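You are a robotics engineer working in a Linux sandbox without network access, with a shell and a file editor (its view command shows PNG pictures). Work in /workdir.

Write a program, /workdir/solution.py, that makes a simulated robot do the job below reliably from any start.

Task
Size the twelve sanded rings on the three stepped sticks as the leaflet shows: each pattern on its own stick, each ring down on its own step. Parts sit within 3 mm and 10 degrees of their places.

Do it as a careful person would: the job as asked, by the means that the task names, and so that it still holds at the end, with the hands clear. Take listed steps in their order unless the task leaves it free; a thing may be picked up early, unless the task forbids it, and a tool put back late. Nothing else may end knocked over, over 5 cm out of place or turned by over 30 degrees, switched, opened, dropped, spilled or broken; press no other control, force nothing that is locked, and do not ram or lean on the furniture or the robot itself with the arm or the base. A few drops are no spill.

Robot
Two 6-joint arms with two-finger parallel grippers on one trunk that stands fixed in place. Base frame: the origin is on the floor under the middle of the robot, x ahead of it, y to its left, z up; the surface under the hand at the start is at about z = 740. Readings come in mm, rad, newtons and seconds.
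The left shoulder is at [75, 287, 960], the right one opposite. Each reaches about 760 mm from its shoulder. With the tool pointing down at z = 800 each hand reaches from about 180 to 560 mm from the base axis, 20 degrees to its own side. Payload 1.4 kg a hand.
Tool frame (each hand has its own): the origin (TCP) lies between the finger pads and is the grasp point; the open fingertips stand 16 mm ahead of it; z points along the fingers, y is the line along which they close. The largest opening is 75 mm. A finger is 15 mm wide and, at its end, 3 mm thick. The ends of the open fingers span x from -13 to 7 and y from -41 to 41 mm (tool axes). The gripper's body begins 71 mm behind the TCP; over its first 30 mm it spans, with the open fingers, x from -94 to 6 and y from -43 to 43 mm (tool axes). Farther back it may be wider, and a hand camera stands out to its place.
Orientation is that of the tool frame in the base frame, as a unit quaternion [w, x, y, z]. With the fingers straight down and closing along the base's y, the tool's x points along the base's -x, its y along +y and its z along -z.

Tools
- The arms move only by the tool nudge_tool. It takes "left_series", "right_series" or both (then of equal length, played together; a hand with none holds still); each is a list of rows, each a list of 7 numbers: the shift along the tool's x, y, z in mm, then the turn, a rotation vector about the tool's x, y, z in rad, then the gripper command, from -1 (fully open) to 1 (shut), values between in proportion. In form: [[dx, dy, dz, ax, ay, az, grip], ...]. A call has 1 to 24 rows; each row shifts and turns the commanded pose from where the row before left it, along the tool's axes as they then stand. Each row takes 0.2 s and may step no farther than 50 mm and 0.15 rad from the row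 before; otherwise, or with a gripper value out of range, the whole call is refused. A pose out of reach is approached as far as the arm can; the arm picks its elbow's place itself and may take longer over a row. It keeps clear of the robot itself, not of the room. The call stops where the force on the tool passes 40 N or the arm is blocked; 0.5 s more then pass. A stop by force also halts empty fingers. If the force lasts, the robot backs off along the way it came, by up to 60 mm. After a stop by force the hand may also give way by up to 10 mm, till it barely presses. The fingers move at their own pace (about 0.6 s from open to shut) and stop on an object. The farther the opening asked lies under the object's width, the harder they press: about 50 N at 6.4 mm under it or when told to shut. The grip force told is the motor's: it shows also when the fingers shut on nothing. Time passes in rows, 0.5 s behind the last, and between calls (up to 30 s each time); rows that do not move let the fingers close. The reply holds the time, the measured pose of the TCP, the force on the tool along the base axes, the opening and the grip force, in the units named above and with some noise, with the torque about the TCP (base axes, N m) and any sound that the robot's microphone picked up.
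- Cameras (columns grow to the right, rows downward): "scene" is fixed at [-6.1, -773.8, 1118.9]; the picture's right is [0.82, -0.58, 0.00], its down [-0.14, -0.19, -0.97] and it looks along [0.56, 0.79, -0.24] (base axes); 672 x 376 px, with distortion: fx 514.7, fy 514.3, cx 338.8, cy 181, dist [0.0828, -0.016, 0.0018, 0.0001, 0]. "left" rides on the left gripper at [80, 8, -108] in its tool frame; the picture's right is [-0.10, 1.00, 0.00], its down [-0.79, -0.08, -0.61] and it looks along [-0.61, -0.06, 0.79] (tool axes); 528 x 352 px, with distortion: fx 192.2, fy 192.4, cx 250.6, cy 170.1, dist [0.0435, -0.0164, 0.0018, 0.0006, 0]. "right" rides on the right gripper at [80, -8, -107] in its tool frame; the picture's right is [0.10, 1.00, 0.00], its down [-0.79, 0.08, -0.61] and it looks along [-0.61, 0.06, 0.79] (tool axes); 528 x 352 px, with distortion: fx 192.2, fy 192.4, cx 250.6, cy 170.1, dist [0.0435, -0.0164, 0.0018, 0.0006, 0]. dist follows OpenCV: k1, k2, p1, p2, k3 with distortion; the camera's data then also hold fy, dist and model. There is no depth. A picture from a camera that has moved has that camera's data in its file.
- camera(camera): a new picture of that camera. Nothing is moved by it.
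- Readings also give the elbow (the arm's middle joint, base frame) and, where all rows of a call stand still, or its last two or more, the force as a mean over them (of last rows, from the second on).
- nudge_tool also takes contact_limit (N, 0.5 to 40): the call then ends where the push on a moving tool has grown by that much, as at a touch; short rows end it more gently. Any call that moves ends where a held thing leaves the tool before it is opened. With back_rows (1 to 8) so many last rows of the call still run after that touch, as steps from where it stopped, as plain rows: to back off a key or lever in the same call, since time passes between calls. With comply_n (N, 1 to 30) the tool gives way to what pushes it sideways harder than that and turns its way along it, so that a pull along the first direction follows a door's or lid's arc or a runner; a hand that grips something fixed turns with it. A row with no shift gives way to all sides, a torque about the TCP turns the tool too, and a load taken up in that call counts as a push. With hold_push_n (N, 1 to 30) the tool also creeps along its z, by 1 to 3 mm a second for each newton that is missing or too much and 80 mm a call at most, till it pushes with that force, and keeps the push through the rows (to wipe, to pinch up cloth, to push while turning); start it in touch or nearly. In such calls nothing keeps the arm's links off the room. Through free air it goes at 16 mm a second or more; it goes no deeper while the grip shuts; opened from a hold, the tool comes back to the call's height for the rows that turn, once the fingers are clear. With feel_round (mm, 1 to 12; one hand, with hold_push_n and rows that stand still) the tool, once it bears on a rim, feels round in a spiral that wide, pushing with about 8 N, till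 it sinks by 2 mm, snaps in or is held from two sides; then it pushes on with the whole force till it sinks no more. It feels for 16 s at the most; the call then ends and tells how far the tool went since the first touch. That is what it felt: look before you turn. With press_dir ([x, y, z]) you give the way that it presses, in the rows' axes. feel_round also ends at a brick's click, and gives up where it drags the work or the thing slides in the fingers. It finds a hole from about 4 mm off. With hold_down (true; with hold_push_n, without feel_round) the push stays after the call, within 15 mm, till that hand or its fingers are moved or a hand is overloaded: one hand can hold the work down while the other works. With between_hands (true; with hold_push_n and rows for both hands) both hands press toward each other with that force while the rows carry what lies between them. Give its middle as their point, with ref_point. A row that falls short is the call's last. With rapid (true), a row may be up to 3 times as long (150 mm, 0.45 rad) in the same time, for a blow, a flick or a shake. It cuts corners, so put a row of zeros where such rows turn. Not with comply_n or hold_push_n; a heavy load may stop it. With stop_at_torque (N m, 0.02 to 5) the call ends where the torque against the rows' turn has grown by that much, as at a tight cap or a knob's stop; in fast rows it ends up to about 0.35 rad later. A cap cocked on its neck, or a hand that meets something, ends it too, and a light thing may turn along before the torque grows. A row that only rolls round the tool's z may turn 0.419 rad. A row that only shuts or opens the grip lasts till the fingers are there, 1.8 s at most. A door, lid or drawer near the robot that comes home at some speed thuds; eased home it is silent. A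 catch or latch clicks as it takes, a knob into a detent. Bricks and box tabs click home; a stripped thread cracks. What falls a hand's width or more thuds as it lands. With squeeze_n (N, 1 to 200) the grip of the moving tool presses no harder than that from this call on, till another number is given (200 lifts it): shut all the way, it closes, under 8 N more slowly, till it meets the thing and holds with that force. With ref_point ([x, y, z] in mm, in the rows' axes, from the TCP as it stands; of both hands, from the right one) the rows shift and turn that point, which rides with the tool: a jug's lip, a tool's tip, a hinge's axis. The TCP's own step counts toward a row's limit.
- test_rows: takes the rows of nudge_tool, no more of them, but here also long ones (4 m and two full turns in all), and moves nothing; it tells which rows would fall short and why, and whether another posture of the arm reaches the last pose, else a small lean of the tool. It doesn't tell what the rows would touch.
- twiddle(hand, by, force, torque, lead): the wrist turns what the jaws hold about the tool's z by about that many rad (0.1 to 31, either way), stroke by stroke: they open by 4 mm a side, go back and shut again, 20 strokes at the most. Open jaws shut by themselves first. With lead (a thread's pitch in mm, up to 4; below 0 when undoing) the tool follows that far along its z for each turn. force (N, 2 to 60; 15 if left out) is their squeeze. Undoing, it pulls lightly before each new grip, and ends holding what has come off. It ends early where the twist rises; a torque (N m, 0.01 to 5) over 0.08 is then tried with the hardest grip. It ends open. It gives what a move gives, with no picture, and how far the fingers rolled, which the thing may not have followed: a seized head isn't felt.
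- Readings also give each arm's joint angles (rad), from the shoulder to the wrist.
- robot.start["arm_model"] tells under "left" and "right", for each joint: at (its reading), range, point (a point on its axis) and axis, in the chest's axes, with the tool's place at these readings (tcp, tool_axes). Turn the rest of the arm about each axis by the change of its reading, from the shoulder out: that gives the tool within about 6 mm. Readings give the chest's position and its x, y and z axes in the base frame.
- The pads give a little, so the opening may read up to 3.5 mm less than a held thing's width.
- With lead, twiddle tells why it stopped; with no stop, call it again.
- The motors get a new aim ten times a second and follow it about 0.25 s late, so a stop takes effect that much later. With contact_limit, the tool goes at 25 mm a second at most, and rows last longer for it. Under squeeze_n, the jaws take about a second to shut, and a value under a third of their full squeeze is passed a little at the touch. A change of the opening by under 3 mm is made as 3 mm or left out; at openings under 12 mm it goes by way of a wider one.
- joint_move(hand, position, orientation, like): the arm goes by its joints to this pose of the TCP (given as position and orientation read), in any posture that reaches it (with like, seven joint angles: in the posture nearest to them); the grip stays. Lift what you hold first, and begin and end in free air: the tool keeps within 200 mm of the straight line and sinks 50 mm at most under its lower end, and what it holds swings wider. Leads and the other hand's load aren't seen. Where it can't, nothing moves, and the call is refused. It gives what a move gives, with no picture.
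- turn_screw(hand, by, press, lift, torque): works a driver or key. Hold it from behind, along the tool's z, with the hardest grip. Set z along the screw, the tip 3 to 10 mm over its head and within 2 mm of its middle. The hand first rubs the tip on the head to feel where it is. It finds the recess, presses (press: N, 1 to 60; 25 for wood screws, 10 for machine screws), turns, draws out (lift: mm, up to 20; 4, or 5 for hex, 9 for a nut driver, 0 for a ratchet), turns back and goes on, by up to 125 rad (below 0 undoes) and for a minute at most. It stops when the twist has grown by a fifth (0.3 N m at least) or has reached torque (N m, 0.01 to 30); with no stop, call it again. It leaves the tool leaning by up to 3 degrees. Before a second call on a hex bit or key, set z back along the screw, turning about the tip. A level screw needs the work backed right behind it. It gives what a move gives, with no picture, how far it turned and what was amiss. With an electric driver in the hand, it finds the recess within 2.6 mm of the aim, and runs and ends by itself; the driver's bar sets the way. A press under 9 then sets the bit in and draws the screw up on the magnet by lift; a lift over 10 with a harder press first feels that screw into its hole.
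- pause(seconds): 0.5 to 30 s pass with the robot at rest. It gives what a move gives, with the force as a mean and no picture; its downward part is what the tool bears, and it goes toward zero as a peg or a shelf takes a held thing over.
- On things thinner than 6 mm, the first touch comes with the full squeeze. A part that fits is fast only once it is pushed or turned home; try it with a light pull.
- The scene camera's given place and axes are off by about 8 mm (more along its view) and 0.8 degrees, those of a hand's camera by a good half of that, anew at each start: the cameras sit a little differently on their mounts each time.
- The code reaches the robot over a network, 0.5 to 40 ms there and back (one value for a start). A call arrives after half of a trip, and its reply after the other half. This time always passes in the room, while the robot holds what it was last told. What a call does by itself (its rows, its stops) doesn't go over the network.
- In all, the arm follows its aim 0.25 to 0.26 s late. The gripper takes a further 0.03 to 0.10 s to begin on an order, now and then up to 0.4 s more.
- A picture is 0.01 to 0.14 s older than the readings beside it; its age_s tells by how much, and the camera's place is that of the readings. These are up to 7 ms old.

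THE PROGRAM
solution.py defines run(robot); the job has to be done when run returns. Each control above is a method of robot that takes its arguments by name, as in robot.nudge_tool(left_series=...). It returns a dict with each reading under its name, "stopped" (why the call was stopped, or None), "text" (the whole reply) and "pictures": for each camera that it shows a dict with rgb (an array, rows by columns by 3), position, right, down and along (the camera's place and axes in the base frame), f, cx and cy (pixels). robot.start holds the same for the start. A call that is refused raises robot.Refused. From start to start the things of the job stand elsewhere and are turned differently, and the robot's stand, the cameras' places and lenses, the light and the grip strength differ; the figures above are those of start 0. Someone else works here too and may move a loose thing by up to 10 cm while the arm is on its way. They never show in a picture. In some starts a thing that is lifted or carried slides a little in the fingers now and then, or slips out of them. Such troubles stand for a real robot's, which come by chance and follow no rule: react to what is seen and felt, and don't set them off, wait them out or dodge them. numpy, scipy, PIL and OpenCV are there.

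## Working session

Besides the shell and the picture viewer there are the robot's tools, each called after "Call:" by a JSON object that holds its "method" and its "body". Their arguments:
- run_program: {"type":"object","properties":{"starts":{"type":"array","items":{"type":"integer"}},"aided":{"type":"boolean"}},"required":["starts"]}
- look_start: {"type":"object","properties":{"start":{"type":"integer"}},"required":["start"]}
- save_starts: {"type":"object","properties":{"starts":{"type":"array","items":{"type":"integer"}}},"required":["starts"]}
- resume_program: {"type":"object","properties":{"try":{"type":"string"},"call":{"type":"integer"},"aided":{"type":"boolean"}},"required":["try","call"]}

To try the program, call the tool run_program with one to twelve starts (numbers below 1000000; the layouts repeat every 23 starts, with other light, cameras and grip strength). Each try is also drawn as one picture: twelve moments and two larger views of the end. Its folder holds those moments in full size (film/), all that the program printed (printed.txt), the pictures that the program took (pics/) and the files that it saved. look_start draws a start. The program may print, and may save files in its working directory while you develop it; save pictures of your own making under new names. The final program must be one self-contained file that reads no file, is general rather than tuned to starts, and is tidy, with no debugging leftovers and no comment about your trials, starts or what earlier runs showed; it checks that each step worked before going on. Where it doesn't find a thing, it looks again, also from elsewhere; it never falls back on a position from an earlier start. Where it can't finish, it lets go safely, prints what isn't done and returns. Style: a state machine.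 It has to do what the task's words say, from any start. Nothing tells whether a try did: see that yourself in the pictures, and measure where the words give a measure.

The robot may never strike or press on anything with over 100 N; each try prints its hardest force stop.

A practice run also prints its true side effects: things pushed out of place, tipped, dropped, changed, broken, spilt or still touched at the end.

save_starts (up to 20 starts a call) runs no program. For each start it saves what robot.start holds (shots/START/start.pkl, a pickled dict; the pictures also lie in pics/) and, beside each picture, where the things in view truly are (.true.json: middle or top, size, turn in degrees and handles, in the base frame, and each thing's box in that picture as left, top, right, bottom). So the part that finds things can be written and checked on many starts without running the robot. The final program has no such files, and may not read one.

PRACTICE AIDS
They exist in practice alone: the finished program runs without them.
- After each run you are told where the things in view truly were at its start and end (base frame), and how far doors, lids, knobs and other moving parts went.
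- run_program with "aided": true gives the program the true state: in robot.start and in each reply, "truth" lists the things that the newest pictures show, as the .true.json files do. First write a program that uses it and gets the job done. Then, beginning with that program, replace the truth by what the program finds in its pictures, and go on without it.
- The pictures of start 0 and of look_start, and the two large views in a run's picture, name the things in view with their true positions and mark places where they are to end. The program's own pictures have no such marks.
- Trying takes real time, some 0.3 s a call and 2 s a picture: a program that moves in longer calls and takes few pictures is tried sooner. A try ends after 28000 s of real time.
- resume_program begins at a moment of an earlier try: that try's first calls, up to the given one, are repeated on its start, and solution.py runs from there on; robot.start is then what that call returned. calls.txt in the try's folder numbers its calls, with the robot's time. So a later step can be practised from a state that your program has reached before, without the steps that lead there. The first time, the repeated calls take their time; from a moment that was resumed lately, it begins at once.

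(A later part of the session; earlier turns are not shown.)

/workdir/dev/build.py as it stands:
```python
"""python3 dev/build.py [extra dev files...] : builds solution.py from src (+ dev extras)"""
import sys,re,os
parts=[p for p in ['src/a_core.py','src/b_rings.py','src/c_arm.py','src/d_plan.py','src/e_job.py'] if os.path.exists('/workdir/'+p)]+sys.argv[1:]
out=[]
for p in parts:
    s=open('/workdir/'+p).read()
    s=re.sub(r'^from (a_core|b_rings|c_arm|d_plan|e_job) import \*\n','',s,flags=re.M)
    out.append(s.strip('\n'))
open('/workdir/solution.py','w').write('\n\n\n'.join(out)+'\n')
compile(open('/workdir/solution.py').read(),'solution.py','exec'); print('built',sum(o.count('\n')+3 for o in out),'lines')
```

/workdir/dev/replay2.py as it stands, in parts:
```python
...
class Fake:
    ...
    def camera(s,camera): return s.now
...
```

View /tmp/s1042b.png

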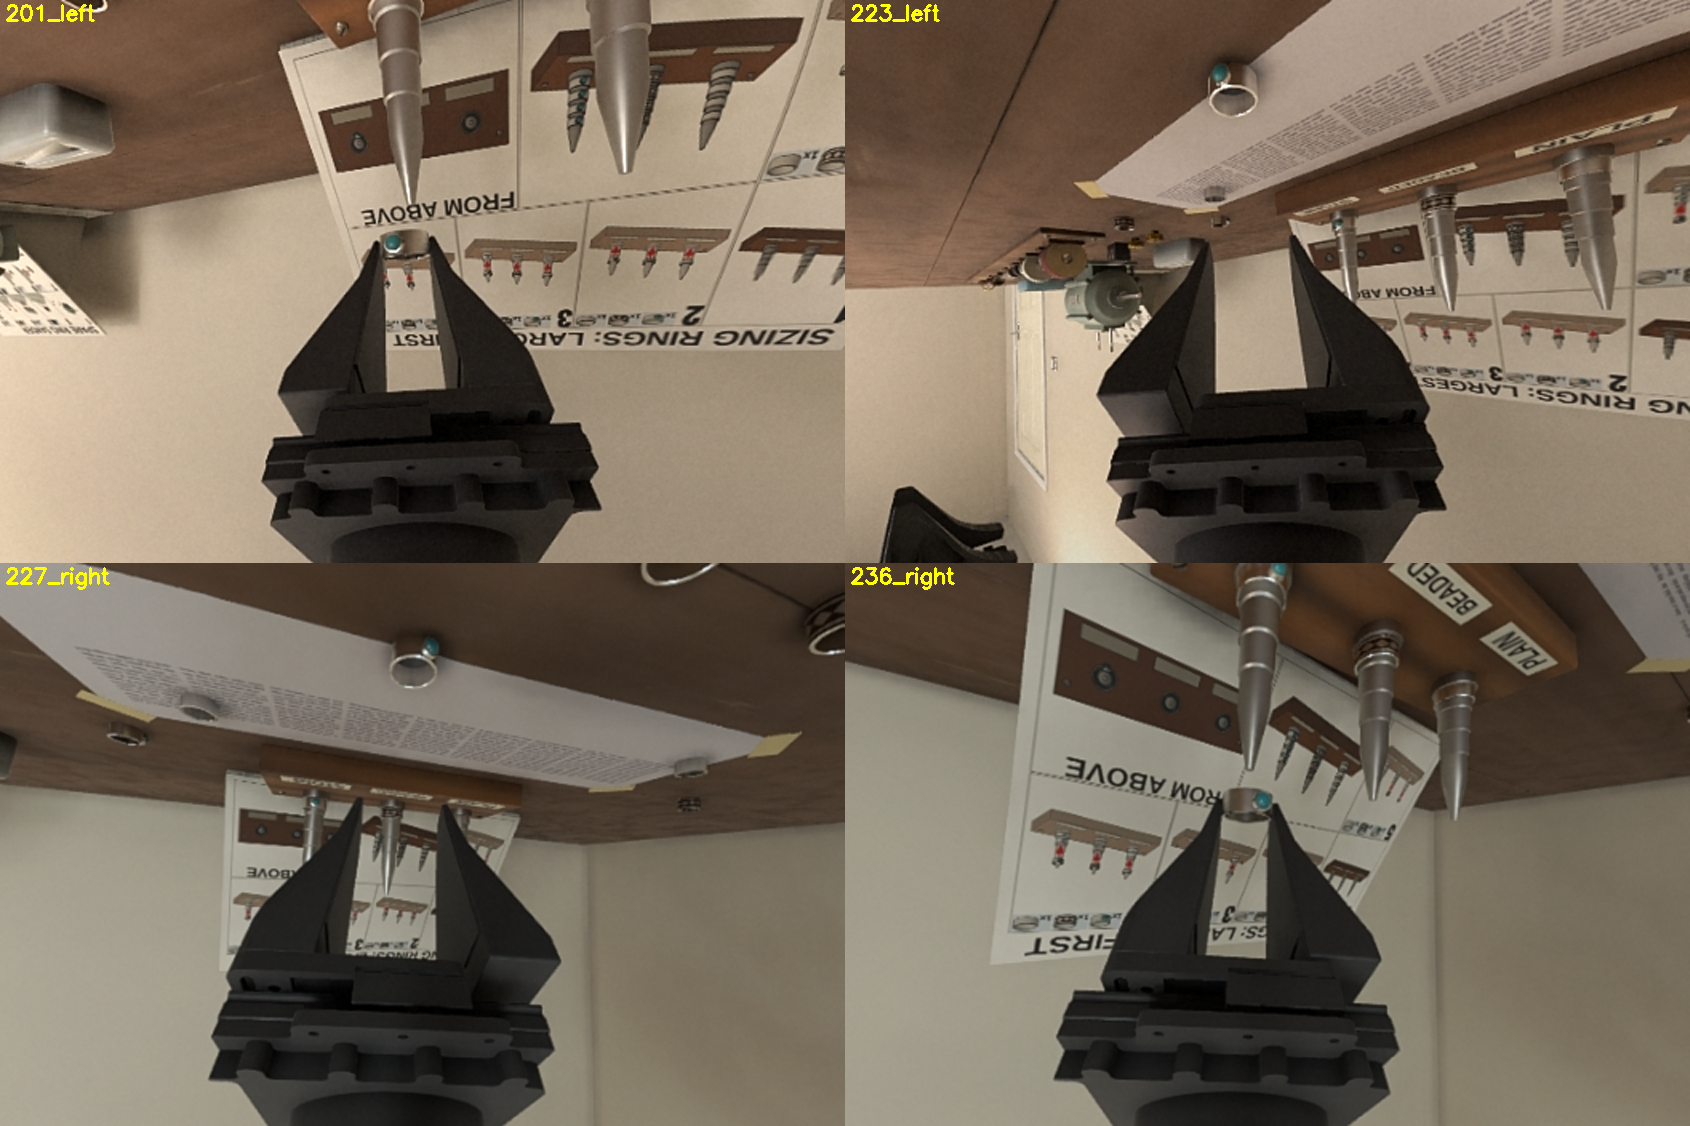

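```bash
cd /workdir && python3 dev/build.py dev/trace.py
```

```text
built 1408 lines
```

Call:
{"method": "run_program", "body": {"starts": [1042], "aided": true}}

```text
start 1042: the program ran to its end; ended at 822 s after 500 calls; force stops 0; side effects: none; picture: runs/033_start1042/film.png
truly, at the start (base frame, mm): largest plain band middle [431.0, 331.0, 745.0], turned -132.0 degrees; large plain band middle [341.0, 59.0, 745.0], turned 157.0 degrees; medium plain band middle [513.0, -123.0, 745.0], turned 72.0 degrees; small plain band middle [343.0, 211.0, 745.0], turned 63.0 degrees; largest beaded band middle [326.0, -24.0, 746.0], turned 87.0 degrees; large beaded band middle [489.0, -266.0, 746.0], turned 117.0 degrees; medium beaded band middle [341.0, 141.0, 746.0], turned -37.0 degrees; small beaded band middle [542.0, 370.0, 746.0], turned 37.0 degrees; largest turquoise ring middle [465.0, 27.0, 746.0], turned -73.0 degrees; large turquoise ring middle [601.0, 266.0, 745.0], turned -49.0 degrees; medium turquoise ring middle [589.0, -199.0, 745.0], turned 142.0 degrees; small turquoise ring middle [463.0, 252.0, 746.0], turned -173.0 degrees; emery drum middle [462.0, -395.0, 774.0], turned -90.0 degrees; steel flange middle [462.0, -455.0, 765.0], turned -90.0 degrees; brass thumb nut middle [557.0, -310.0, 748.0], turned 90.0 degrees; brass thumb nut middle [557.0, -368.0, 748.0], turned 90.0 degrees
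truly, at the end (base frame, mm): largest plain band middle [625.0, 125.0, 779.0], turned -152.0 degrees; large plain band middle [625.0, 125.0, 795.0], turned -177.0 degrees; medium plain band middle [625.0, 125.0, 812.0], turned 95.0 degrees; small plain band middle [625.0, 125.0, 829.0], turned 73.0 degrees; largest beaded band middle [625.0, 40.0, 780.0], turned 111.0 degrees; large beaded band middle [625.0, 40.0, 797.0], turned 144.0 degrees; medium beaded band middle [625.0, 40.0, 814.0], turned -30.0 degrees; small beaded band middle [625.0, 40.0, 831.0], turned -1.0 degrees; largest turquoise ring middle [623.0, -45.0, 779.0], turned -89.0 degrees; large turquoise ring middle [623.0, -45.0, 796.0], turned -91.0 degrees; medium turquoise ring middle [623.0, -45.0, 813.0], turned -91.0 degrees; small turquoise ring middle [623.0, -45.0, 830.0], turned -91.0 degrees; emery drum middle [462.0, -395.0, 774.0], turned -90.0 degrees; steel flange middle [462.0, -455.0, 765.0], turned -90.0 degrees; hard felt wheel middle [462.0, -520.0, 772.0], turned -90.0 degrees; brass thumb nut middle [557.0, -368.0, 748.0], turned 90.0 degrees
t 822 calls 501 cpu 25 {'aim': 14, 'face_stone': 4, 'set_down': 2}
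```

```bash
cd /workdir && cp solution.py /tmp/trace_build.py && cp dev/final_candidate_2.py solution.py && md5sum solution.py; sed -n 1,70p runs/033_start1042/log.txt | cut -c1-190; diff <(sed -n 1,200p runs/032_start1042/calls.txt | cut -d' ' -f1,4) <(sed -n 1,200p runs/033_start1042/calls.txt | cut -d' ' -f1,4) | head
```

```text
ad9deb6cfa25d15ff13a41c8c9e76dca  solution.py
6 13s    calib right True [-0.1 -1.6 -1.1] 24.0
13 28s    calib left True [-3.3 -0.4 -3.5] 24.1
14 31s calibrate -> find_stand at [-339.2  359.   256.7] [0.2 9.7] op 74.6 F 1 
29 52s find_stand -> survey [626.7  39.6   0.1] [688.6  62.2  -5.1] 
59 100s survey -> choose 12 rings 
59 100s choose -> aim (0, 0) right pick [-158.6  -12.7    0. ] [42.4 45. ] drop [  0. -85.  34.] [24.2 45. ] op 40 st -162 margin 19.7 
63 111s aim -> choose at [-156.8  -18.6   69.6] [41.3 44.5] op 38.8 F 2 T [-158.1  -12.4    0.5] tilt 0 stone -163
63 111s choose -> grasp (0, 0) right pick [-158.8  -12.6   -0. ] [42.2 45. ] drop [  0. -85.  34.] [24.2 45. ] op 40 st -162 margin 19.7 
69 120s grasp -> thread at [-160.1  -12.8   23.9] [42.2 44.5] op 24.8 F 2 
74 129s thread -> seat at [  0.2 -85.2  55.8] [24.1 44.7] op 24.8 F 1 T [ -1.  -86.   54.5] tilt 2 stone -180
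76 133s seat -> check at [  0.4 -84.9  36.5] [24.2 45.3] op 40.0 F 2 
97 162s    gauge z 48 w 21.8 off [ 1.4  1.1 -0.9]
101 168s    gauge z 38 w 24.8 off [-0.8 -0.5 -1.7]
103 172s check -> face_stone at [-32.2 -99.9  53.1] [24.2 44.6] op 40.0 F 3 T [ -0.  -85.   33.5] tilt 0 stone -179
104 172s    stone seen 2.4 str 0.59 True
104 172s face_stone -> tick_off at [-32.1 -99.9  52.8] [24.2 44.6] op 40.0 F 3 T [ -0.  -85.   33.5] tilt 0 stone -179
104 172s tick_off -> choose at [-32.1 -99.9  52.8] [24.2 44.6] op 40.0 F 3 T [ -0.  -85.   33.5] tilt 0 stone -179
104 172s choose -> aim (1, 0) left pick [-298.7  -64.1    0. ] [-50.6  45. ] drop [ 0.  0. 34.] [-24.7  45. ] op 40 st None margin 18.9 
108 184s aim -> choose at [-297.6  -62.7   68.4] [-49.8  44.8] op 41.7 F 1 T [-299.   -64.    -0.2] tilt 0
108 184s choose -> grasp (1, 0) left pick [-298.7  -63.4   -0. ] [-50.5  45. ] drop [ 0.  0. 34.] [-24.7  45. ] op 40 st None margin 18.3 
113 192s grasp -> thread at [-299.8  -62.8   26. ] [-50.7  44.8] op 24.8 F 3 
129 214s thread -> seat at [-1.1  0.1 47.7] [-24.7  44.4] op 24.8 F 4 T [ 0.   0.  42.8] tilt 1
131 217s seat -> check at [-0.8  0.9 38.5] [-24.7  44.5] op 40.0 F 2 
144 235s    gauge z 50 w 21.8 off [ 0.4  0.1 -1.2]
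149 242s    gauge z 38 w 24.8 off [ 2.  -1.1  0.6]
151 245s check -> tick_off at [-33.2  15.4  51.2] [-24.6  44.6] op 40.0 F 3 T [ 0.   0.  33.8] tilt 0
151 245s tick_off -> choose at [-33.2  15.4  51.2] [-24.6  44.6] op 40.0 F 3 T [ 0.   0.  33.8] tilt 0
151 245s choose -> aim (2, 0) left pick [-193.8  290.7    0. ] [ 4.6 40. ] drop [ 0. 85. 34.] [-17.3  40. ] op 40 st None margin 1.8 
153 250s aim -> choose at [-192.1  290.    58.9] [ 5.  40.4] op 40.0 F 2 T [-194.   291.     0.2] tilt 0
153 250s choose -> grasp (2, 0) left pick [-194.2  290.7    0. ] [ 4.6 40. ] drop [ 0. 85. 34.] [-17.3  40. ] op 40 st None margin 5.1 
163 263s grasp -> thread at [-195.5  290.5   27.2] [ 4.6 39.8] op 24.8 F 3 
172 277s thread -> seat at [-0.6 85.1 49.7] [-17.2  39.4] op 24.8 F 1 T [ 0.  85.  50.2] tilt 1
174 281s seat -> check at [-0.2 84.8 44.1] [-17.2  40.2] op 40.0 F 1 
176 284s    gauge z 47 w 21.9 off [ 0.3 -0.2 -0.2]
183 293s    gauge z 38 w 24.8 off [ 1.7 -0.1  1. ]
185 297s check -> tick_off at [-32.4  94.6  54.1] [-17.2  40.2] op 39.8 F 4 T [ 0.  85.  34.2] tilt 0
185 297s tick_off -> choose at [-32.4  94.6  54.1] [-17.2  40.2] op 39.8 F 4 T [ 0.  85.  34.2] tilt 0
185 297s choose -> aim (0, 1) left pick [-23.2 227.8  -0. ] [27.4 50. ] drop [  0. -85.  51.] [-11.4  55. ] op 38 st -141 margin 15.6 
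187 300s aim -> choose at [-24.8 223.6  76.4] [26.4 49.5] op 39.8 F 2 T [-22.5 227.3  -0.5] tilt 0 stone -139
187 300s choose -> grasp (0, 1) left pick [-23.1 227.6  -0. ] [23.7 50. ] drop [  0. -85.  51.] [-16.4  55. ] op 38 st -140 margin 15.4 
193 311s grasp -> thread at [-24.5 227.8  24.2] [23.7 49.7] op 23.0 F 2 
206 329s thread -> seat at [ -0.5 -85.1  67.7] [-16.4  54.9] op 23.0 F 2 T [ -1.  -84.9  66.5] tilt 5 stone -178
208 332s seat -> check at [  0.1 -86.   61.1] [-16.4  55.1] op 38.1 F 1 
214 340s    gauge z 65 w 19.4 off [-2.1 -0.3  0.8]
217 345s    gauge z 54 w 23.0 off [ 0.7 -1.3  1.3]
219 349s check -> face_stone at [-31.6 -72.8  70.5] [-16.4  54.6] op 38.1 F 4 T [ -0.  -85.   50.5] tilt 1 stone 179
220 349s    stone seen -1.3 str 0.56 True
220 349s face_stone -> tick_off at [-31.4 -72.9  70.2] [-16.5  54.6] op 38.1 F 4 T [ -0.  -85.   50.5] tilt 1 stone 179
220 349s tick_off -> choose at [-31.4 -72.9  70.2] [-16.5  54.6] op 38.1 F 4 T [ -0.  -85.   50.5] tilt 1 stone 179
220 349s choose -> aim (1, 1) right pick [-135.8 -305.8    0. ] [ 4.5 45. ] drop [ 0.  0. 51.] [31. 50.] op 38 st None margin 0.2 
223 359s aim -> choose at [-136.9 -306.5   69.9] [ 4.3 44.9] op 36.9 F 1 T [-136.  -306.    -0.2] tilt 0
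223 359s choose -> grasp (1, 1) right pick [-135.8 -305.9    0. ] [ 4.4 45. ] drop [ 0.  0. 51.] [31. 50.] op 38 st None margin 15.1 
229 369s grasp -> thread at [-137.1 -307.    24.9] [ 4.4 44.7] op 23.0 F 3 
238 383s thread -> seat at [ 0.9  1.3 68.3] [31.  50.3] op 23.1 F 2 T [ 1.   1.  68.8] tilt 1
240 386s seat -> check at [ 0.8 -0.5 61.5] [30.9 50.5] op 38.1 F 1 
243 390s    gauge z 67 w 17.9 off [ 0.2 -0.6  1.1]
249 399s    gauge z 54 w 23.0 off [ 0.8  0.6 -0.3]
251 402s check -> tick_off at [-30.6 -19.3  67.7] [30.9 49.8] op 37.9 F 1 T [ 0.   0.  50.8] tilt 0
251 402s tick_off -> choose at [-30.6 -19.3  67.7] [30.9 49.8] op 37.9 F 1 T [ 0.   0.  50.8] tilt 0
251 402s choose -> aim (2, 1) left pick [-284.2   18.8   -0. ] [-40.7  40. ] drop [ 0. 85. 51.] [-17.3  40. ] op 38 st None margin 15.1 
255 414s aim -> choose at [-282.    19.6   56.9] [-40.3  40.2] op 38.1 F 2 T [-284.    19.     0.2] tilt 0
255 414s choose -> grasp (2, 1) left pick [-284.2   19.4   -0. ] [-40.6  40. ] drop [ 0. 85. 51.] [-17.3  40. ] op 38 st None margin 15.6 
261 423s grasp -> thread at [-284.2   19.2   28.6] [-40.7  40.4] op 23.0 F 1 
269 436s thread -> seat at [ 0.3 84.6 72.3] [-17.3  39.6] op 23.0 F 1 T [ 1.  84.  71.2] tilt 0
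271 439s seat -> check at [-0.5 85.6 61.5] [-17.1  40.1] op 37.9 F 1 
274 445s    gauge z 64 w 19.9 off [ 0.4  0.2 -1. ]
278 451s    gauge z 54 w 23.0 off [-0.6  0.1 -2.4]
280 455s check -> tick_off at [-33.7  95.4  70.1] [-17.2  39.5] op 38.1 F 3 T [ 0.  85.  50.2] tilt 1
280 455s tick_off -> choose at [-33.7  95.4  70.1] [-17.2  39.5] op 38.1 F 3 T [ 0.  85.  50.2] tilt 1
280 455s choose -> aim (0, 2) right pick [ -37.4 -240.4   -0. ] [25.6 30. ] drop [-205.6  -39.5    0. ] [144.8  30. ] op 36 st 56 margin 12.6 
72c72
< 72 nudge_tool
---
> 72 camera
74c74
< 74 camera
---
> 74 nudge_tool
92c92
< 92 camera
```

```bash
cd /workdir && cat > solution.py <<'E'
import numpy as np
def run(robot):
    s = robot.start
    for k in ("clock", "stopped", "left_position", "left_orientation", "left_ft_force", "left_opening", "left_grip_force"):
        print(k, s.get(k))
    print(s["text"][:200])
    r = robot.camera(camera="left")
    r2 = robot.camera(camera="scene")
    for o in (r, r2):
        for t in o.get("truth", []):
            if t["name"] == "large turquoise ring":
                print({k: t[k] for k in ("centre", "yaw", "tilt")})
E
```

```text
(no output)
```

Call:
{"method": "resume_program", "body": {"try": "032_start1042", "call": 176, "aided": true}}

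```text
start 1042: the program ran to its end; ended at 293 s after 2 calls; force stops 0; side effects: sz stone large is still touched; picture: runs/034_start1042/film.png
truly, at the start (base frame, mm): largest plain band middle [431.0, 331.0, 745.0], turned -132.0 degrees; large plain band middle [341.0, 59.0, 745.0], turned 157.0 degrees; medium plain band middle [513.0, -123.0, 745.0], turned 72.0 degrees; small plain band middle [343.0, 211.0, 745.0], turned 63.0 degrees; largest beaded band middle [326.0, -24.0, 746.0], turned 87.0 degrees; large beaded band middle [489.0, -266.0, 746.0], turned 117.0 degrees; medium beaded band middle [341.0, 141.0, 746.0], turned -37.0 degrees; small beaded band middle [542.0, 370.0, 746.0], turned 37.0 degrees; largest turquoise ring middle [465.0, 27.0, 746.0], turned -73.0 degrees; large turquoise ring middle [601.0, 266.0, 745.0], turned -49.0 degrees; medium turquoise ring middle [589.0, -199.0, 745.0], turned 142.0 degrees; small turquoise ring middle [463.0, 252.0, 746.0], turned -173.0 degrees; emery drum middle [462.0, -395.0, 774.0], turned -90.0 degrees; steel flange middle [462.0, -455.0, 765.0], turned -90.0 degrees; brass thumb nut middle [557.0, -310.0, 748.0], turned 90.0 degrees; brass thumb nut middle [557.0, -368.0, 748.0], turned 90.0 degrees
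truly, at the end (base frame, mm): largest plain band middle [625.0, 125.0, 779.0], turned -163.0 degrees; large plain band middle [341.0, 59.0, 745.0], turned 157.0 degrees; medium plain band middle [513.0, -123.0, 745.0], turned 72.0 degrees; small plain band middle [343.0, 211.0, 745.0], turned 63.0 degrees; largest beaded band middle [625.0, 40.0, 780.0], turned 109.0 degrees; large beaded band middle [489.0, -266.0, 746.0], turned 117.0 degrees; medium beaded band middle [341.0, 141.0, 746.0], turned -37.0 degrees; small beaded band middle [542.0, 370.0, 746.0], turned 37.0 degrees; largest turquoise ring middle [623.0, -45.0, 779.0], turned -91.0 degrees; large turquoise ring middle [625.0, -46.0, 829.0], turned -86.0 degrees; medium turquoise ring middle [589.0, -199.0, 745.0], turned 142.0 degrees; small turquoise ring middle [463.0, 252.0, 746.0], turned -173.0 degrees; leaflet middle [786.0, 54.0, 873.0], turned -95.0 degrees; brass thumb nut middle [557.0, -310.0, 748.0], turned 90.0 degrees; emery drum middle [462.0, -395.0, 774.0], turned -90.0 degrees; steel flange middle [462.0, -455.0, 765.0], turned -90.0 degrees
clock 293.4
stopped None
left_position [624.9, -41.5, 830.2]
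left_orientation [0.449, 0.154, 0.879, -0.05]
left_ft_force [-4.0, 3.5, 6.1]
left_opening 23.0
left_grip_force 13.6
clock: 293.4
left_position: [624.9, -41.5, 830.2]
left_orientation: [0.449, 0.154, 0.879, -0.05]
left_ft_force: [-4.0, 3.5, 6.1]
left_mean force: [-4.79, 3.16, 6.49]
left_moment: [0.04, 0.07, -0.03]
l
{'centre': [625.0, -46.0, 829.0], 'yaw': -86.0, 'tilt': 5}
{'centre': [625.0, -46.0, 829.0], 'yaw': -86.0, 'tilt': 5}
```

```bash
cd /workdir && cp solution.py dev/probe.py && cp dev/final_candidate_2.py solution.py && md5sum solution.py; ls -d runs/034*; ls runs/034*/pics
```

```text
ad9deb6cfa25d15ff13a41c8c9e76dca  solution.py
runs/034_start1042
210_left.json
210_left.png
211_scene.json
211_scene.png
```

```bash
cd /workdir && md5sum solution.py
```

```text
ad9deb6cfa25d15ff13a41c8c9e76dca  solution.py
```

Call:
{"method": "run_program", "body": {"starts": [1052,1053,1054,1055,1056,1057,1058,1059,1060,1061,1062]}}

```text
start 1052: the program ran to its end; ended at 856 s after 496 calls; force stops 0; side effects: none; picture: runs/035_start1052/film.png
truly, at the start (base frame, mm): largest plain band middle [460.0, 288.0, 745.0], turned 137.0 degrees; large plain band middle [328.0, -56.0, 745.0], turned 62.0 degrees; medium plain band middle [506.0, -28.0, 745.0], turned -59.0 degrees; small plain band middle [389.0, 17.0, 745.0], turned 81.0 degrees; largest beaded band middle [536.0, -117.0, 747.0], turned 9.0 degrees; large beaded band middle [372.0, -128.0, 746.0], turned 163.0 degrees; medium beaded band middle [320.0, -155.0, 746.0], turned -68.0 degrees; small beaded band middle [544.0, -352.0, 746.0], turned -50.0 degrees; largest turquoise ring middle [452.0, -120.0, 746.0], turned 105.0 degrees; large turquoise ring middle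 [445.0, 237.0, 745.0], turned -155.0 degrees; medium turquoise ring middle [508.0, 228.0, 745.0], turned 82.0 degrees; small turquoise ring middle [378.0, -75.0, 745.0], turned -151.0 degrees; emery drum middle [462.0, -495.0, 774.0], turned -90.0 degrees; steel flange middle [462.0, -555.0, 765.0], turned -90.0 degrees; hard felt wheel middle [462.0, -620.0, 772.0], turned -90.0 degrees; brass thumb nut middle [557.0, -410.0, 748.0], turned 90.0 degrees
truly, at the end (base frame, mm): largest plain band middle [625.0, 25.0, 779.0], turned 100.0 degrees; large plain band middle [625.0, 25.0, 795.0], turned 89.0 degrees; medium plain band middle [625.0, 25.0, 812.0], turned -50.0 degrees; small plain band middle [625.0, 25.0, 829.0], turned 96.0 degrees; largest beaded band middle [625.0, -60.0, 780.0], turned 13.0 degrees; large beaded band middle [625.0, -60.0, 797.0], turned 157.0 degrees; medium beaded band middle [625.0, -60.0, 814.0], turned -87.0 degrees; small beaded band middle [625.0, -60.0, 831.0], turned -20.0 degrees; largest turquoise ring middle [623.0, -145.0, 779.0], turned -90.0 degrees; large turquoise ring middle [623.0, -145.0, 796.0], turned -91.0 degrees; medium turquoise ring middle [623.0, -145.0, 813.0], turned -91.0 degrees; small turquoise ring middle [623.0, -145.0, 830.0], turned -92.0 degrees; emery drum middle [462.0, -495.0, 774.0], turned -90.0 degrees; steel flange middle [462.0, -555.0, 765.0], turned -90.0 degrees; brass thumb nut middle [557.0, -410.0, 748.0], turned 90.0 degrees; brass thumb nut middle [557.0, -468.0, 748.0], turned 90.0 degrees

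start 1053: the program ran to its end; ended at 839 s after 501 calls; force stops 0; side effects: none; picture: runs/035_start1053/film.png
truly, at the start (base frame, mm): largest plain band middle [459.0, 127.0, 745.0], turned -19.0 degrees; large plain band middle [500.0, -142.0, 745.0], turned -47.0 degrees; medium plain band middle [392.0, 21.0, 745.0], turned 176.0 degrees; small plain band middle [370.0, 158.0, 745.0], turned -122.0 degrees; largest beaded band middle [513.0, 113.0, 747.0], turned -101.0 degrees; large beaded band middle [334.0, -78.0, 746.0], turned -77.0 degrees; medium beaded band middle [335.0, -141.0, 746.0], turned -153.0 degrees; small beaded band middle [571.0, 255.0, 746.0], turned 149.0 degrees; largest turquoise ring middle [367.0, -278.0, 745.0], turned 95.0 degrees; large turquoise ring middle [296.0, 95.0, 745.0], turned 93.0 degrees; medium turquoise ring middle [475.0, -38.0, 746.0], turned -156.0 degrees; small turquoise ring middle [494.0, 44.0, 746.0], turned -161.0 degrees
truly, at the end (base frame, mm): largest plain band middle [625.0, 75.0, 779.0], turned -24.0 degrees; large plain band middle [625.0, 75.0, 795.0], turned -24.0 degrees; medium plain band middle [625.0, 75.0, 812.0], turned -164.0 degrees; small plain band middle [625.0, 75.0, 829.0], turned -118.0 degrees; largest beaded band middle [625.0, -10.0, 780.0], turned -96.0 degrees; large beaded band middle [625.0, -10.0, 797.0], turned -51.0 degrees; medium beaded band middle [625.0, -10.0, 814.0], turned -122.0 degrees; small beaded band middle [625.0, -10.0, 831.0], turned 129.0 degrees; largest turquoise ring middle [623.0, -95.0, 779.0], turned -96.0 degrees; large turquoise ring middle [623.0, -95.0, 796.0], turned -92.0 degrees; medium turquoise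 ring middle [623.0, -95.0, 813.0], turned -92.0 degrees; small turquoise ring middle [623.0, -95.0, 830.0], turned -90.0 degrees; emery drum middle [462.0, -445.0, 774.0], turned -90.0 degrees; steel flange middle [462.0, -505.0, 765.0], turned -90.0 degrees; hard felt wheel middle [462.0, -570.0, 772.0], turned -90.0 degrees; brass thumb nut middle [557.0, -360.0, 748.0], turned 90.0 degrees

start 1054: the program ran to its end; ended at 834 s after 482 calls; force stops 0; side effects: none; picture: runs/035_start1054/film.png
truly, at the start (base frame, mm): largest plain band middle [359.0, -86.0, 745.0], turned 9.0 degrees; large plain band middle [516.0, 163.0, 745.0], turned 7.0 degrees; medium plain band middle [607.0, 203.0, 745.0], turned 143.0 degrees; small plain band middle [537.0, 30.0, 745.0], turned -163.0 degrees; largest beaded band middle [361.0, 14.0, 746.0], turned 37.0 degrees; large beaded band middle [553.0, -76.0, 747.0], turned 131.0 degrees; medium beaded band middle [409.0, 274.0, 746.0], turned -159.0 degrees; small beaded band middle [389.0, -191.0, 746.0], turned -25.0 degrees; largest turquoise ring middle [505.0, -183.0, 746.0], turned -164.0 degrees; large turquoise ring middle [463.0, -1.0, 746.0], turned 53.0 degrees; medium turquoise ring middle [580.0, -264.0, 745.0], turned 41.0 degrees; small turquoise ring middle [585.0, 256.0, 745.0], turned 138.0 degrees; emery drum middle [462.0, -445.0, 774.0], turned -90.0 degrees; steel flange middle [462.0, -505.0, 765.0], turned -90.0 degrees; hard felt wheel middle [462.0, -570.0, 772.0], turned -90.0 degrees; black capacitor middle [557.0, -480.0, 756.0], turned -84.0 degrees
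truly, at the end (base frame, mm): largest plain band middle [625.0, 75.0, 779.0], turned 43.0 degrees; large plain band middle [625.0, 75.0, 795.0], turned 1.0 degrees; medium plain band middle [625.0, 75.0, 812.0], turned 131.0 degrees; small plain band middle [625.0, 75.0, 829.0], turned -156.0 degrees; largest beaded band middle [625.0, -10.0, 780.0], turned 19.0 degrees; large beaded band middle [625.0, -10.0, 797.0], turned 153.0 degrees; medium beaded band middle [625.0, -10.0, 814.0], turned 178.0 degrees; small beaded band middle [625.0, -10.0, 831.0], turned -17.0 degrees; largest turquoise ring middle [623.0, -95.0, 779.0], turned -90.0 degrees; large turquoise ring middle [623.0, -95.0, 796.0], turned -88.0 degrees; medium turquoise ring middle [623.0, -95.0, 813.0], turned -92.0 degrees; small turquoise ring middle [623.0, -95.0, 830.0], turned -89.0 degrees; emery drum middle [462.0, -445.0, 774.0], turned -90.0 degrees; steel flange middle [462.0, -505.0, 765.0], turned -90.0 degrees; hard felt wheel middle [462.0, -570.0, 772.0], turned -90.0 degrees; brass thumb nut middle [557.0, -360.0, 748.0], turned 90.0 degrees

start 1055: the program ran to its end; ended at 795 s after 488 calls; force stops 0; side effects: none; picture: runs/035_start1055/film.png
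truly, at the start (base frame, mm): largest plain band middle [494.0, -51.0, 745.0], turned -121.0 degrees; large plain band middle [340.0, 42.0, 745.0], turned -104.0 degrees; medium plain band middle [496.0, 4.0, 745.0], turned 43.0 degrees; small plain band middle [334.0, -87.0, 745.0], turned 175.0 degrees; largest beaded band middle [497.0, 215.0, 746.0], turned 91.0 degrees; large beaded band middle [383.0, -77.0, 746.0], turned -157.0 degrees; medium beaded band middle [481.0, -128.0, 747.0], turned -48.0 degrees; small beaded band middle [516.0, -406.0, 746.0], turned 62.0 degrees; largest turquoise ring middle [550.0, -169.0, 746.0], turned 143.0 degrees; large turquoise ring middle [456.0, 69.0, 746.0], turned -102.0 degrees; medium turquoise ring middle [344.0, -212.0, 745.0], turned -59.0 degrees; small turquoise ring middle [604.0, 114.0, 745.0], turned -25.0 degrees; emery drum middle [462.0, -495.0, 774.0], turned -90.0 degrees; brass thumb nut middle [557.0, -410.0, 748.0], turned 90.0 degrees
truly, at the end (base frame, mm): largest plain band middle [625.0, 25.0, 779.0], turned -106.0 degrees; large plain band middle [625.0, 25.0, 795.0], turned -87.0 degrees; medium plain band middle [625.0, 25.0, 812.0], turned 53.0 degrees; small plain band middle [625.0, 25.0, 829.0], turned -161.0 degrees; largest beaded band middle [625.0, -60.0, 780.0], turned 69.0 degrees; large beaded band middle [625.0, -60.0, 797.0], turned -170.0 degrees; medium beaded band middle [625.0, -60.0, 814.0], turned -46.0 degrees; small beaded band middle [625.0, -60.0, 831.0], turned 93.0 degrees; largest turquoise ring middle [623.0, -145.0, 779.0], turned -92.0 degrees; large turquoise ring middle [623.0, -145.0, 796.0], turned -89.0 degrees; medium turquoise ring middle [623.0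, -145.0, 813.0], turned -91.0 degrees; small turquoise ring middle [623.0, -145.0, 830.0], turned -92.0 degrees; emery drum middle [462.0, -495.0, 774.0], turned -90.0 degrees; steel flange middle [462.0, -555.0, 765.0], turned -90.0 degrees; brass thumb nut middle [557.0, -410.0, 748.0], turned 90.0 degrees; brass thumb nut middle [557.0, -468.0, 748.0], turned 90.0 degrees

start 1056: the program ran to its end; ended at 939 s after 563 calls; force stops 0; side effects: none; picture: runs/035_start1056/film.png
truly, at the start (base frame, mm): largest plain band middle [367.0, 274.0, 745.0], turned -152.0 degrees; large plain band middle [341.0, 68.0, 745.0], turned 54.0 degrees; medium plain band middle [701.0, -88.0, 745.0], turned -127.0 degrees; small plain band middle [508.0, 402.0, 745.0], turned 63.0 degrees; largest beaded band middle [442.0, 183.0, 747.0], turned -9.0 degrees; large beaded band middle [347.0, -3.0, 746.0], turned -139.0 degrees; medium beaded band middle [450.0, 368.0, 746.0], turned -73.0 degrees; small beaded band middle [530.0, 85.0, 747.0], turned -121.0 degrees; largest turquoise ring middle [647.0, -155.0, 745.0], turned 93.0 degrees; large turquoise ring middle [321.0, 213.0, 745.0], turned 73.0 degrees; medium turquoise ring middle [598.0, 274.0, 745.0], turned 61.0 degrees; small turquoise ring middle [508.0, 272.0, 746.0], turned -139.0 degrees; emery drum middle [462.0, -345.0, 774.0], turned -90.0 degrees; steel flange middle [462.0, -405.0, 765.0], turned -90.0 degrees; brass thumb nut middle [557.0, -318.0, 748.0], turned 90.0 degrees; brass thumb nut middle [557.0, -260.0, 748.0], turned 90.0 degrees
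truly, at the end (base frame, mm): largest plain band middle [625.0, 175.0, 779.0], turned -162.0 degrees; large plain band middle [625.0, 175.0, 795.0], turned 83.0 degrees; medium plain band middle [625.0, 175.0, 812.0], turned -78.0 degrees; small plain band middle [625.0, 175.0, 829.0], turned 38.0 degrees; largest beaded band middle [625.0, 90.0, 780.0], turned -19.0 degrees; large beaded band middle [625.0, 90.0, 797.0], turned -111.0 degrees; medium beaded band middle [625.0, 90.0, 814.0], turned -107.0 degrees; small beaded band middle [625.0, 90.0, 831.0], turned -116.0 degrees; largest turquoise ring middle [623.0, 5.0, 779.0], turned -88.0 degrees; large turquoise ring middle [623.0, 5.0, 796.0], turned -91.0 degrees; medium turquoise ring middle [623.0, 5.0, 813.0], turned -87.0 degrees; small turquoise ring middle [623.0, 5.0, 830.0], turned -91.0 degrees; emery drum middle [462.0, -345.0, 774.0], turned -90.0 degrees; steel flange middle [462.0, -405.0, 765.0], turned -90.0 degrees; hard felt wheel middle [462.0, -470.0, 772.0], turned -90.0 degrees; black capacitor middle [557.0, -380.0, 756.0], turned -84.0 degrees

start 1057: the program ran to its end; ended at 861 s after 521 calls; force stops 0; side effects: none; picture: runs/035_start1057/film.png
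truly, at the start (base frame, mm): largest plain band middle [376.0, -163.0, 745.0], turned -17.0 degrees; large plain band middle [638.0, -226.0, 745.0], turned 45.0 degrees; medium plain band middle [520.0, 112.0, 745.0], turned -92.0 degrees; small plain band middle [516.0, -84.0, 745.0], turned -84.0 degrees; largest beaded band middle [380.0, 81.0, 746.0], turned -19.0 degrees; large beaded band middle [542.0, 209.0, 747.0], turned -35.0 degrees; medium beaded band middle [583.0, 163.0, 747.0], turned -4.0 degrees; small beaded band middle [567.0, -268.0, 746.0], turned 92.0 degrees; largest turquoise ring middle [522.0, 54.0, 746.0], turned -60.0 degrees; large turquoise ring middle [419.0, -75.0, 745.0], turned -89.0 degrees; medium turquoise ring middle [372.0, 32.0, 745.0], turned -157.0 degrees; small turquoise ring middle [431.0, 99.0, 745.0], turned 62.0 degrees; hard felt wheel middle [512.0, -520.0, 772.0], turned -90.0 degrees; steel flange middle [512.0, -455.0, 765.0], turned -90.0 degrees; emery drum middle [512.0, -395.0, 774.0], turned -90.0 degrees; black capacitor middle [607.0, -430.0, 756.0], turned -84.0 degrees
truly, at the end (base frame, mm): largest plain band middle [675.0, 125.0, 779.0], turned 24.0 degrees; large plain band middle [675.0, 125.0, 795.0], turned 107.0 degrees; medium plain band middle [675.0, 125.0, 812.0], turned -89.0 degrees; small plain band middle [675.0, 125.0, 829.0], turned -59.0 degrees; largest beaded band middle [675.0, 40.0, 780.0], turned -3.0 degrees; large beaded band middle [675.0, 40.0, 797.0], turned -49.0 degrees; medium beaded band middle [675.0, 40.0, 814.0], turned -12.0 degrees; small beaded band middle [675.0, 40.0, 831.0], turned 146.0 degrees; largest turquoise ring middle [673.0, -44.0, 779.0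], turned -92.0 degrees; large turquoise ring middle [673.0, -45.0, 796.0], turned -91.0 degrees; medium turquoise ring middle [673.0, -45.0, 813.0], turned -90.0 degrees; small turquoise ring middle [673.0, -45.0, 830.0], turned -92.0 degrees; emery drum middle [512.0, -395.0, 774.0], turned -90.0 degrees; steel flange middle [512.0, -455.0, 765.0], turned -90.0 degrees; hard felt wheel middle [512.0, -520.0, 772.0], turned -90.0 degrees; brass thumb nut middle [607.0, -368.0, 748.0], turned 90.0 degrees

start 1058: the program ran to its end; ended at 789 s after 475 calls; force stops 0; side effects: none; picture: runs/035_start1058/film.png
truly, at the start (base frame, mm): largest plain band middle [517.0, 121.0, 745.0], turned 99.0 degrees; large plain band middle [479.0, -123.0, 745.0], turned 105.0 degrees; medium plain band middle [482.0, 32.0, 745.0], turned -5.0 degrees; small plain band middle [521.0, 199.0, 745.0], turned -5.0 degrees; largest beaded band middle [365.0, -143.0, 746.0], turned 76.0 degrees; large beaded band middle [511.0, -321.0, 746.0], turned -103.0 degrees; medium beaded band middle [343.0, -96.0, 746.0], turned 87.0 degrees; small beaded band middle [496.0, -259.0, 746.0], turned 173.0 degrees; largest turquoise ring middle [623.0, -203.0, 745.0], turned 110.0 degrees; large turquoise ring middle [553.0, -64.0, 746.0], turned -72.0 degrees; medium turquoise ring middle [352.0, 62.0, 745.0], turned -132.0 degrees; small turquoise ring middle [322.0, -52.0, 745.0], turned 62.0 degrees
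truly, at the end (base frame, mm): largest plain band middle [625.0, 75.0, 779.0], turned 103.0 degrees; large plain band middle [625.0, 75.0, 795.0], turned 130.0 degrees; medium plain band middle [625.0, 75.0, 812.0], turned 2.0 degrees; small plain band middle [625.0, 75.0, 829.0], turned -18.0 degrees; largest beaded band middle [625.0, -10.0, 780.0], turned 76.0 degrees; large beaded band middle [625.0, -10.0, 797.0], turned -74.0 degrees; medium beaded band middle [625.0, -10.0, 814.0], turned 75.0 degrees; small beaded band middle [625.0, -10.0, 831.0], turned -167.0 degrees; largest turquoise ring middle [623.0, -95.0, 779.0], turned -89.0 degrees; large turquoise ring middle [623.0, -95.0, 796.0], turned -89.0 degrees; medium turquoise ring middle [623.0, -95.0, 813.0], turned -91.0 degrees; small turquoise ring middle [623.0, -95.0, 830.0], turned -86.0 degrees; emery drum middle [462.0, -445.0, 774.0], turned -90.0 degrees; steel flange middle [462.0, -505.0, 765.0], turned -90.0 degrees; hard felt wheel middle [462.0, -570.0, 772.0], turned -90.0 degrees; brass thumb nut middle [557.0, -360.0, 748.0], turned 90.0 degrees

start 1059: the program ran to its end; ended at 715 s after 456 calls; force stops 0; side effects: none; picture: runs/035_start1059/film.png
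truly, at the start (base frame, mm): largest plain band middle [381.0, 115.0, 745.0], turned 54.0 degrees; large plain band middle [538.0, -24.0, 745.0], turned -92.0 degrees; medium plain band middle [635.0, 271.0, 745.0], turned 118.0 degrees; small plain band middle [505.0, 140.0, 745.0], turned 141.0 degrees; largest beaded band middle [559.0, -182.0, 746.0], turned -6.0 degrees; large beaded band middle [565.0, 146.0, 747.0], turned -86.0 degrees; medium beaded band middle [521.0, 302.0, 747.0], turned 113.0 degrees; small beaded band middle [527.0, 240.0, 747.0], turned 22.0 degrees; largest turquoise ring middle [505.0, 42.0, 746.0], turned -180.0 degrees; large turquoise ring middle [425.0, 21.0, 745.0], turned -104.0 degrees; medium turquoise ring middle [428.0, 156.0, 745.0], turned -13.0 degrees; small turquoise ring middle [638.0, 339.0, 745.0], turned -66.0 degrees; emery drum middle [512.0, -345.0, 774.0], turned -90.0 degrees; steel flange middle [512.0, -405.0, 765.0], turned -90.0 degrees; hard felt wheel middle [512.0, -470.0, 772.0], turned -90.0 degrees; black capacitor middle [607.0, -380.0, 756.0], turned -84.0 degrees
truly, at the end (base frame, mm): largest plain band middle [675.0, 175.0, 779.0], turned 75.0 degrees; large plain band middle [675.0, 175.0, 795.0], turned -72.0 degrees; medium plain band middle [675.0, 175.0, 812.0], turned 107.0 degrees; small plain band middle [675.0, 175.0, 829.0], turned 149.0 degrees; largest beaded band middle [675.0, 90.0, 780.0], turned 46.0 degrees; large beaded band middle [675.0, 90.0, 797.0], turned -87.0 degrees; medium beaded band middle [675.0, 90.0, 814.0], turned 93.0 degrees; small beaded band middle [675.0, 90.0, 831.0], turned 10.0 degrees; largest turquoise ring middle [673.0, 5.0, 779.0],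 turned -86.0 degrees; large turquoise ring middle [673.0, 5.0, 796.0], turned -93.0 degrees; medium turquoise ring middle [673.0, 5.0, 813.0], turned -89.0 degrees; small turquoise ring middle [673.0, 5.0, 830.0], turned -91.0 degrees; emery drum middle [512.0, -345.0, 774.0], turned -90.0 degrees; steel flange middle [512.0, -405.0, 765.0], turned -90.0 degrees; hard felt wheel middle [512.0, -470.0, 772.0], turned -90.0 degrees; black capacitor middle [607.0, -380.0, 756.0], turned -84.0 degrees

start 1060: the program ran to its end; ended at 812 s after 482 calls; force stops 0; side effects: none; picture: runs/035_start1060/film.png
truly, at the start (base frame, mm): largest plain band middle [517.0, 306.0, 745.0], turned -34.0 degrees; large plain band middle [323.0, -145.0, 745.0], turned 59.0 degrees; medium plain band middle [627.0, -344.0, 745.0], turned -63.0 degrees; small plain band middle [406.0, 197.0, 745.0], turned 146.0 degrees; largest beaded band middle [314.0, -59.0, 746.0], turned 85.0 degrees; large beaded band middle [438.0, -344.0, 746.0], turned -98.0 degrees; medium beaded band middle [384.0, 131.0, 746.0], turned -23.0 degrees; small beaded band middle [552.0, -14.0, 747.0], turned -53.0 degrees; largest turquoise ring middle [345.0, -191.0, 745.0], turned -1.0 degrees; large turquoise ring middle [358.0, 33.0, 745.0], turned 121.0 degrees; medium turquoise ring middle [599.0, -244.0, 745.0], turned -75.0 degrees; small turquoise ring middle [568.0, 209.0, 745.0], turned 22.0 degrees; emery drum middle [462.0, -495.0, 774.0], turned -90.0 degrees; steel flange middle [462.0, -555.0, 765.0], turned -90.0 degrees; hard felt wheel middle [462.0, -620.0, 772.0], turned -90.0 degrees; brass thumb nut middle [557.0, -410.0, 748.0], turned 90.0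 degrees
truly, at the end (base frame, mm): largest plain band middle [625.0, 25.0, 779.0], turned -75.0 degrees; large plain band middle [625.0, 25.0, 795.0], turned 88.0 degrees; medium plain band middle [625.0, 25.0, 812.0], turned -33.0 degrees; small plain band middle [625.0, 25.0, 829.0], turned 136.0 degrees; largest beaded band middle [625.0, -60.0, 780.0], turned 49.0 degrees; large beaded band middle [625.0, -60.0, 797.0], turned -68.0 degrees; medium beaded band middle [625.0, -60.0, 814.0], turned -48.0 degrees; small beaded band middle [625.0, -60.0, 831.0], turned -45.0 degrees; largest turquoise ring middle [623.0, -145.0, 779.0], turned -93.0 degrees; large turquoise ring middle [623.0, -145.0, 796.0], turned -90.0 degrees; medium turquoise ring middle [623.0, -145.0, 813.0], turned -91.0 degrees; small turquoise ring middle [623.0, -145.0, 830.0], turned -92.0 degrees; emery drum middle [462.0, -495.0, 774.0], turned -90.0 degrees; steel flange middle [462.0, -555.0, 765.0], turned -90.0 degrees; brass thumb nut middle [557.0, -410.0, 748.0], turned 90.0 degrees; brass thumb nut middle [557.0, -468.0, 748.0], turned 90.0 degrees

start 1061: the program ran to its end; ended at 788 s after 489 calls; force stops 0; side effects: none; picture: runs/035_start1061/film.png
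truly, at the start (base frame, mm): largest plain band middle [515.0, 89.0, 745.0], turned -92.0 degrees; large plain band middle [384.0, 40.0, 745.0], turned -141.0 degrees; medium plain band middle [604.0, -251.0, 745.0], turned -134.0 degrees; small plain band middle [397.0, -146.0, 745.0], turned 176.0 degrees; largest beaded band middle [413.0, 233.0, 746.0], turned -21.0 degrees; large beaded band middle [340.0, -133.0, 746.0], turned 109.0 degrees; medium beaded band middle [488.0, 158.0, 747.0], turned 173.0 degrees; small beaded band middle [519.0, -78.0, 747.0], turned 4.0 degrees; largest turquoise ring middle [482.0, -150.0, 746.0], turned -98.0 degrees; large turquoise ring middle [664.0, -199.0, 745.0], turned -65.0 degrees; medium turquoise ring middle [372.0, -223.0, 745.0], turned -158.0 degrees; small turquoise ring middle [375.0, -74.0, 745.0], turned -114.0 degrees; emery drum middle [462.0, -445.0, 774.0], turned -90.0 degrees; brass thumb nut middle [557.0, -360.0, 748.0], turned 90.0 degrees
truly, at the end (base frame, mm): largest plain band middle [625.0, 75.0, 779.0], turned -95.0 degrees; large plain band middle [625.0, 75.0, 795.0], turned -129.0 degrees; medium plain band middle [625.0, 75.0, 812.0], turned -103.0 degrees; small plain band middle [625.0, 75.0, 829.0], turned -153.0 degrees; largest beaded band middle [625.0, -10.0, 780.0], turned -38.0 degrees; large beaded band middle [625.0, -10.0, 797.0], turned 136.0 degrees; medium beaded band middle [625.0, -10.0, 814.0], turned 162.0 degrees; small beaded band middle [625.0, -10.0, 831.0], turned 16.0 degrees; largest turquoise ring middle [623.0, -95.0, 779.0], turned -90.0 degrees; large turquoise ring middle [623.0, -95.0, 796.0], turned -92.0 degrees; medium turquoise ring middle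 [623.0, -95.0, 813.0], turned -90.0 degrees; small turquoise ring middle [623.0, -94.0, 830.0], turned -92.0 degrees; emery drum middle [462.0, -445.0, 774.0], turned -90.0 degrees; steel flange middle [462.0, -505.0, 765.0], turned -90.0 degrees; hard felt wheel middle [462.0, -570.0, 772.0], turned -90.0 degrees; brass thumb nut middle [557.0, -360.0, 748.0], turned 90.0 degrees

start 1062: the program ran to its end; ended at 870 s after 520 calls; force stops 0; side effects: none; picture: runs/035_start1062/film.png
truly, at the start (base frame, mm): largest plain band middle [475.0, 176.0, 745.0], turned 146.0 degrees; large plain band middle [680.0, -205.0, 745.0], turned -25.0 degrees; medium plain band middle [374.0, -37.0, 745.0], turned 119.0 degrees; small plain band middle [405.0, -186.0, 745.0], turned 32.0 degrees; largest beaded band middle [551.0, 363.0, 746.0], turned 27.0 degrees; large beaded band middle [507.0, -155.0, 747.0], turned 170.0 degrees; medium beaded band middle [290.0, 66.0, 746.0], turned -54.0 degrees; small beaded band middle [504.0, -1.0, 747.0], turned 93.0 degrees; largest turquoise ring middle [411.0, -300.0, 745.0], turned 94.0 degrees; large turquoise ring middle [485.0, 99.0, 746.0], turned 147.0 degrees; medium turquoise ring middle [516.0, -56.0, 746.0], turned 116.0 degrees; small turquoise ring middle [374.0, 88.0, 745.0], turned -47.0 degrees; emery drum middle [462.0, -445.0, 774.0], turned -90.0 degrees; steel flange middle [462.0, -505.0, 765.0], turned -90.0 degrees; hard felt wheel middle [462.0, -570.0, 772.0], turned -90.0 degrees; black capacitor middle [557.0, -480.0, 756.0], turned -84.0 degrees
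truly, at the end (base frame, mm): largest plain band middle [625.0, 75.0, 779.0], turned 138.0 degrees; large plain band middle [625.0, 75.0, 795.0], turned 2.0 degrees; medium plain band middle [625.0, 75.0, 812.0], turned 142.0 degrees; small plain band middle [625.0, 75.0, 829.0], turned 66.0 degrees; largest beaded band middle [625.0, -10.0, 780.0], turned -29.0 degrees; large beaded band middle [625.0, -10.0, 797.0], turned 180.0 degrees; medium beaded band middle [625.0, -10.0, 814.0], turned -104.0 degrees; small beaded band middle [625.0, -10.0, 831.0], turned 87.0 degrees; largest turquoise ring middle [623.0, -95.0, 779.0], turned -87.0 degrees; large turquoise ring middle [623.0, -95.0, 796.0], turned -92.0 degrees; medium turquoise ring middle [623.0, -95.0, 813.0], turned -89.0 degrees; small turquoise ring middle [623.0, -95.0, 830.0], turned -87.0 degrees; emery drum middle [462.0, -445.0, 774.0], turned -90.0 degrees; steel flange middle [462.0, -505.0, 765.0], turned -90.0 degrees; hard felt wheel middle [462.0, -570.0, 772.0], turned -90.0 degrees; brass thumb nut middle [557.0, -360.0, 748.0], turned 90.0 degrees
```

```bash
cd /workdir && md5sum solution.py runs/035_start1062/solution.py && grep -c joint_move runs/035_*/calls.txt; wc -c runs/035_*/printed.txt
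```

```text
ad9deb6cfa25d15ff13a41c8c9e76dca  solution.py
ad9deb6cfa25d15ff13a41c8c9e76dca  runs/035_start1062/solution.py
runs/035_start1052/calls.txt:0
runs/035_start1053/calls.txt:0
runs/035_start1054/calls.txt:0
runs/035_start1055/calls.txt:0
runs/035_start1056/calls.txt:0
runs/035_start1057/calls.txt:0
runs/035_start1058/calls.txt:0
runs/035_start1059/calls.txt:0
runs/035_start1060/calls.txt:0
runs/035_start1061/calls.txt:0
runs/035_start1062/calls.txt:0
0 runs/035_start1052/printed.txt
0 runs/035_start1053/printed.txt
0 runs/035_start1054/printed.txt
0 runs/035_start1055/printed.txt
0 runs/035_start1056/printed.txt
0 runs/035_start1057/printed.txt
0 runs/035_start1058/printed.txt
0 runs/035_start1059/printed.txt
0 runs/035_start1060/printed.txt
0 runs/035_start1061/printed.txt
0 runs/035_start1062/printed.txt
0 total
```

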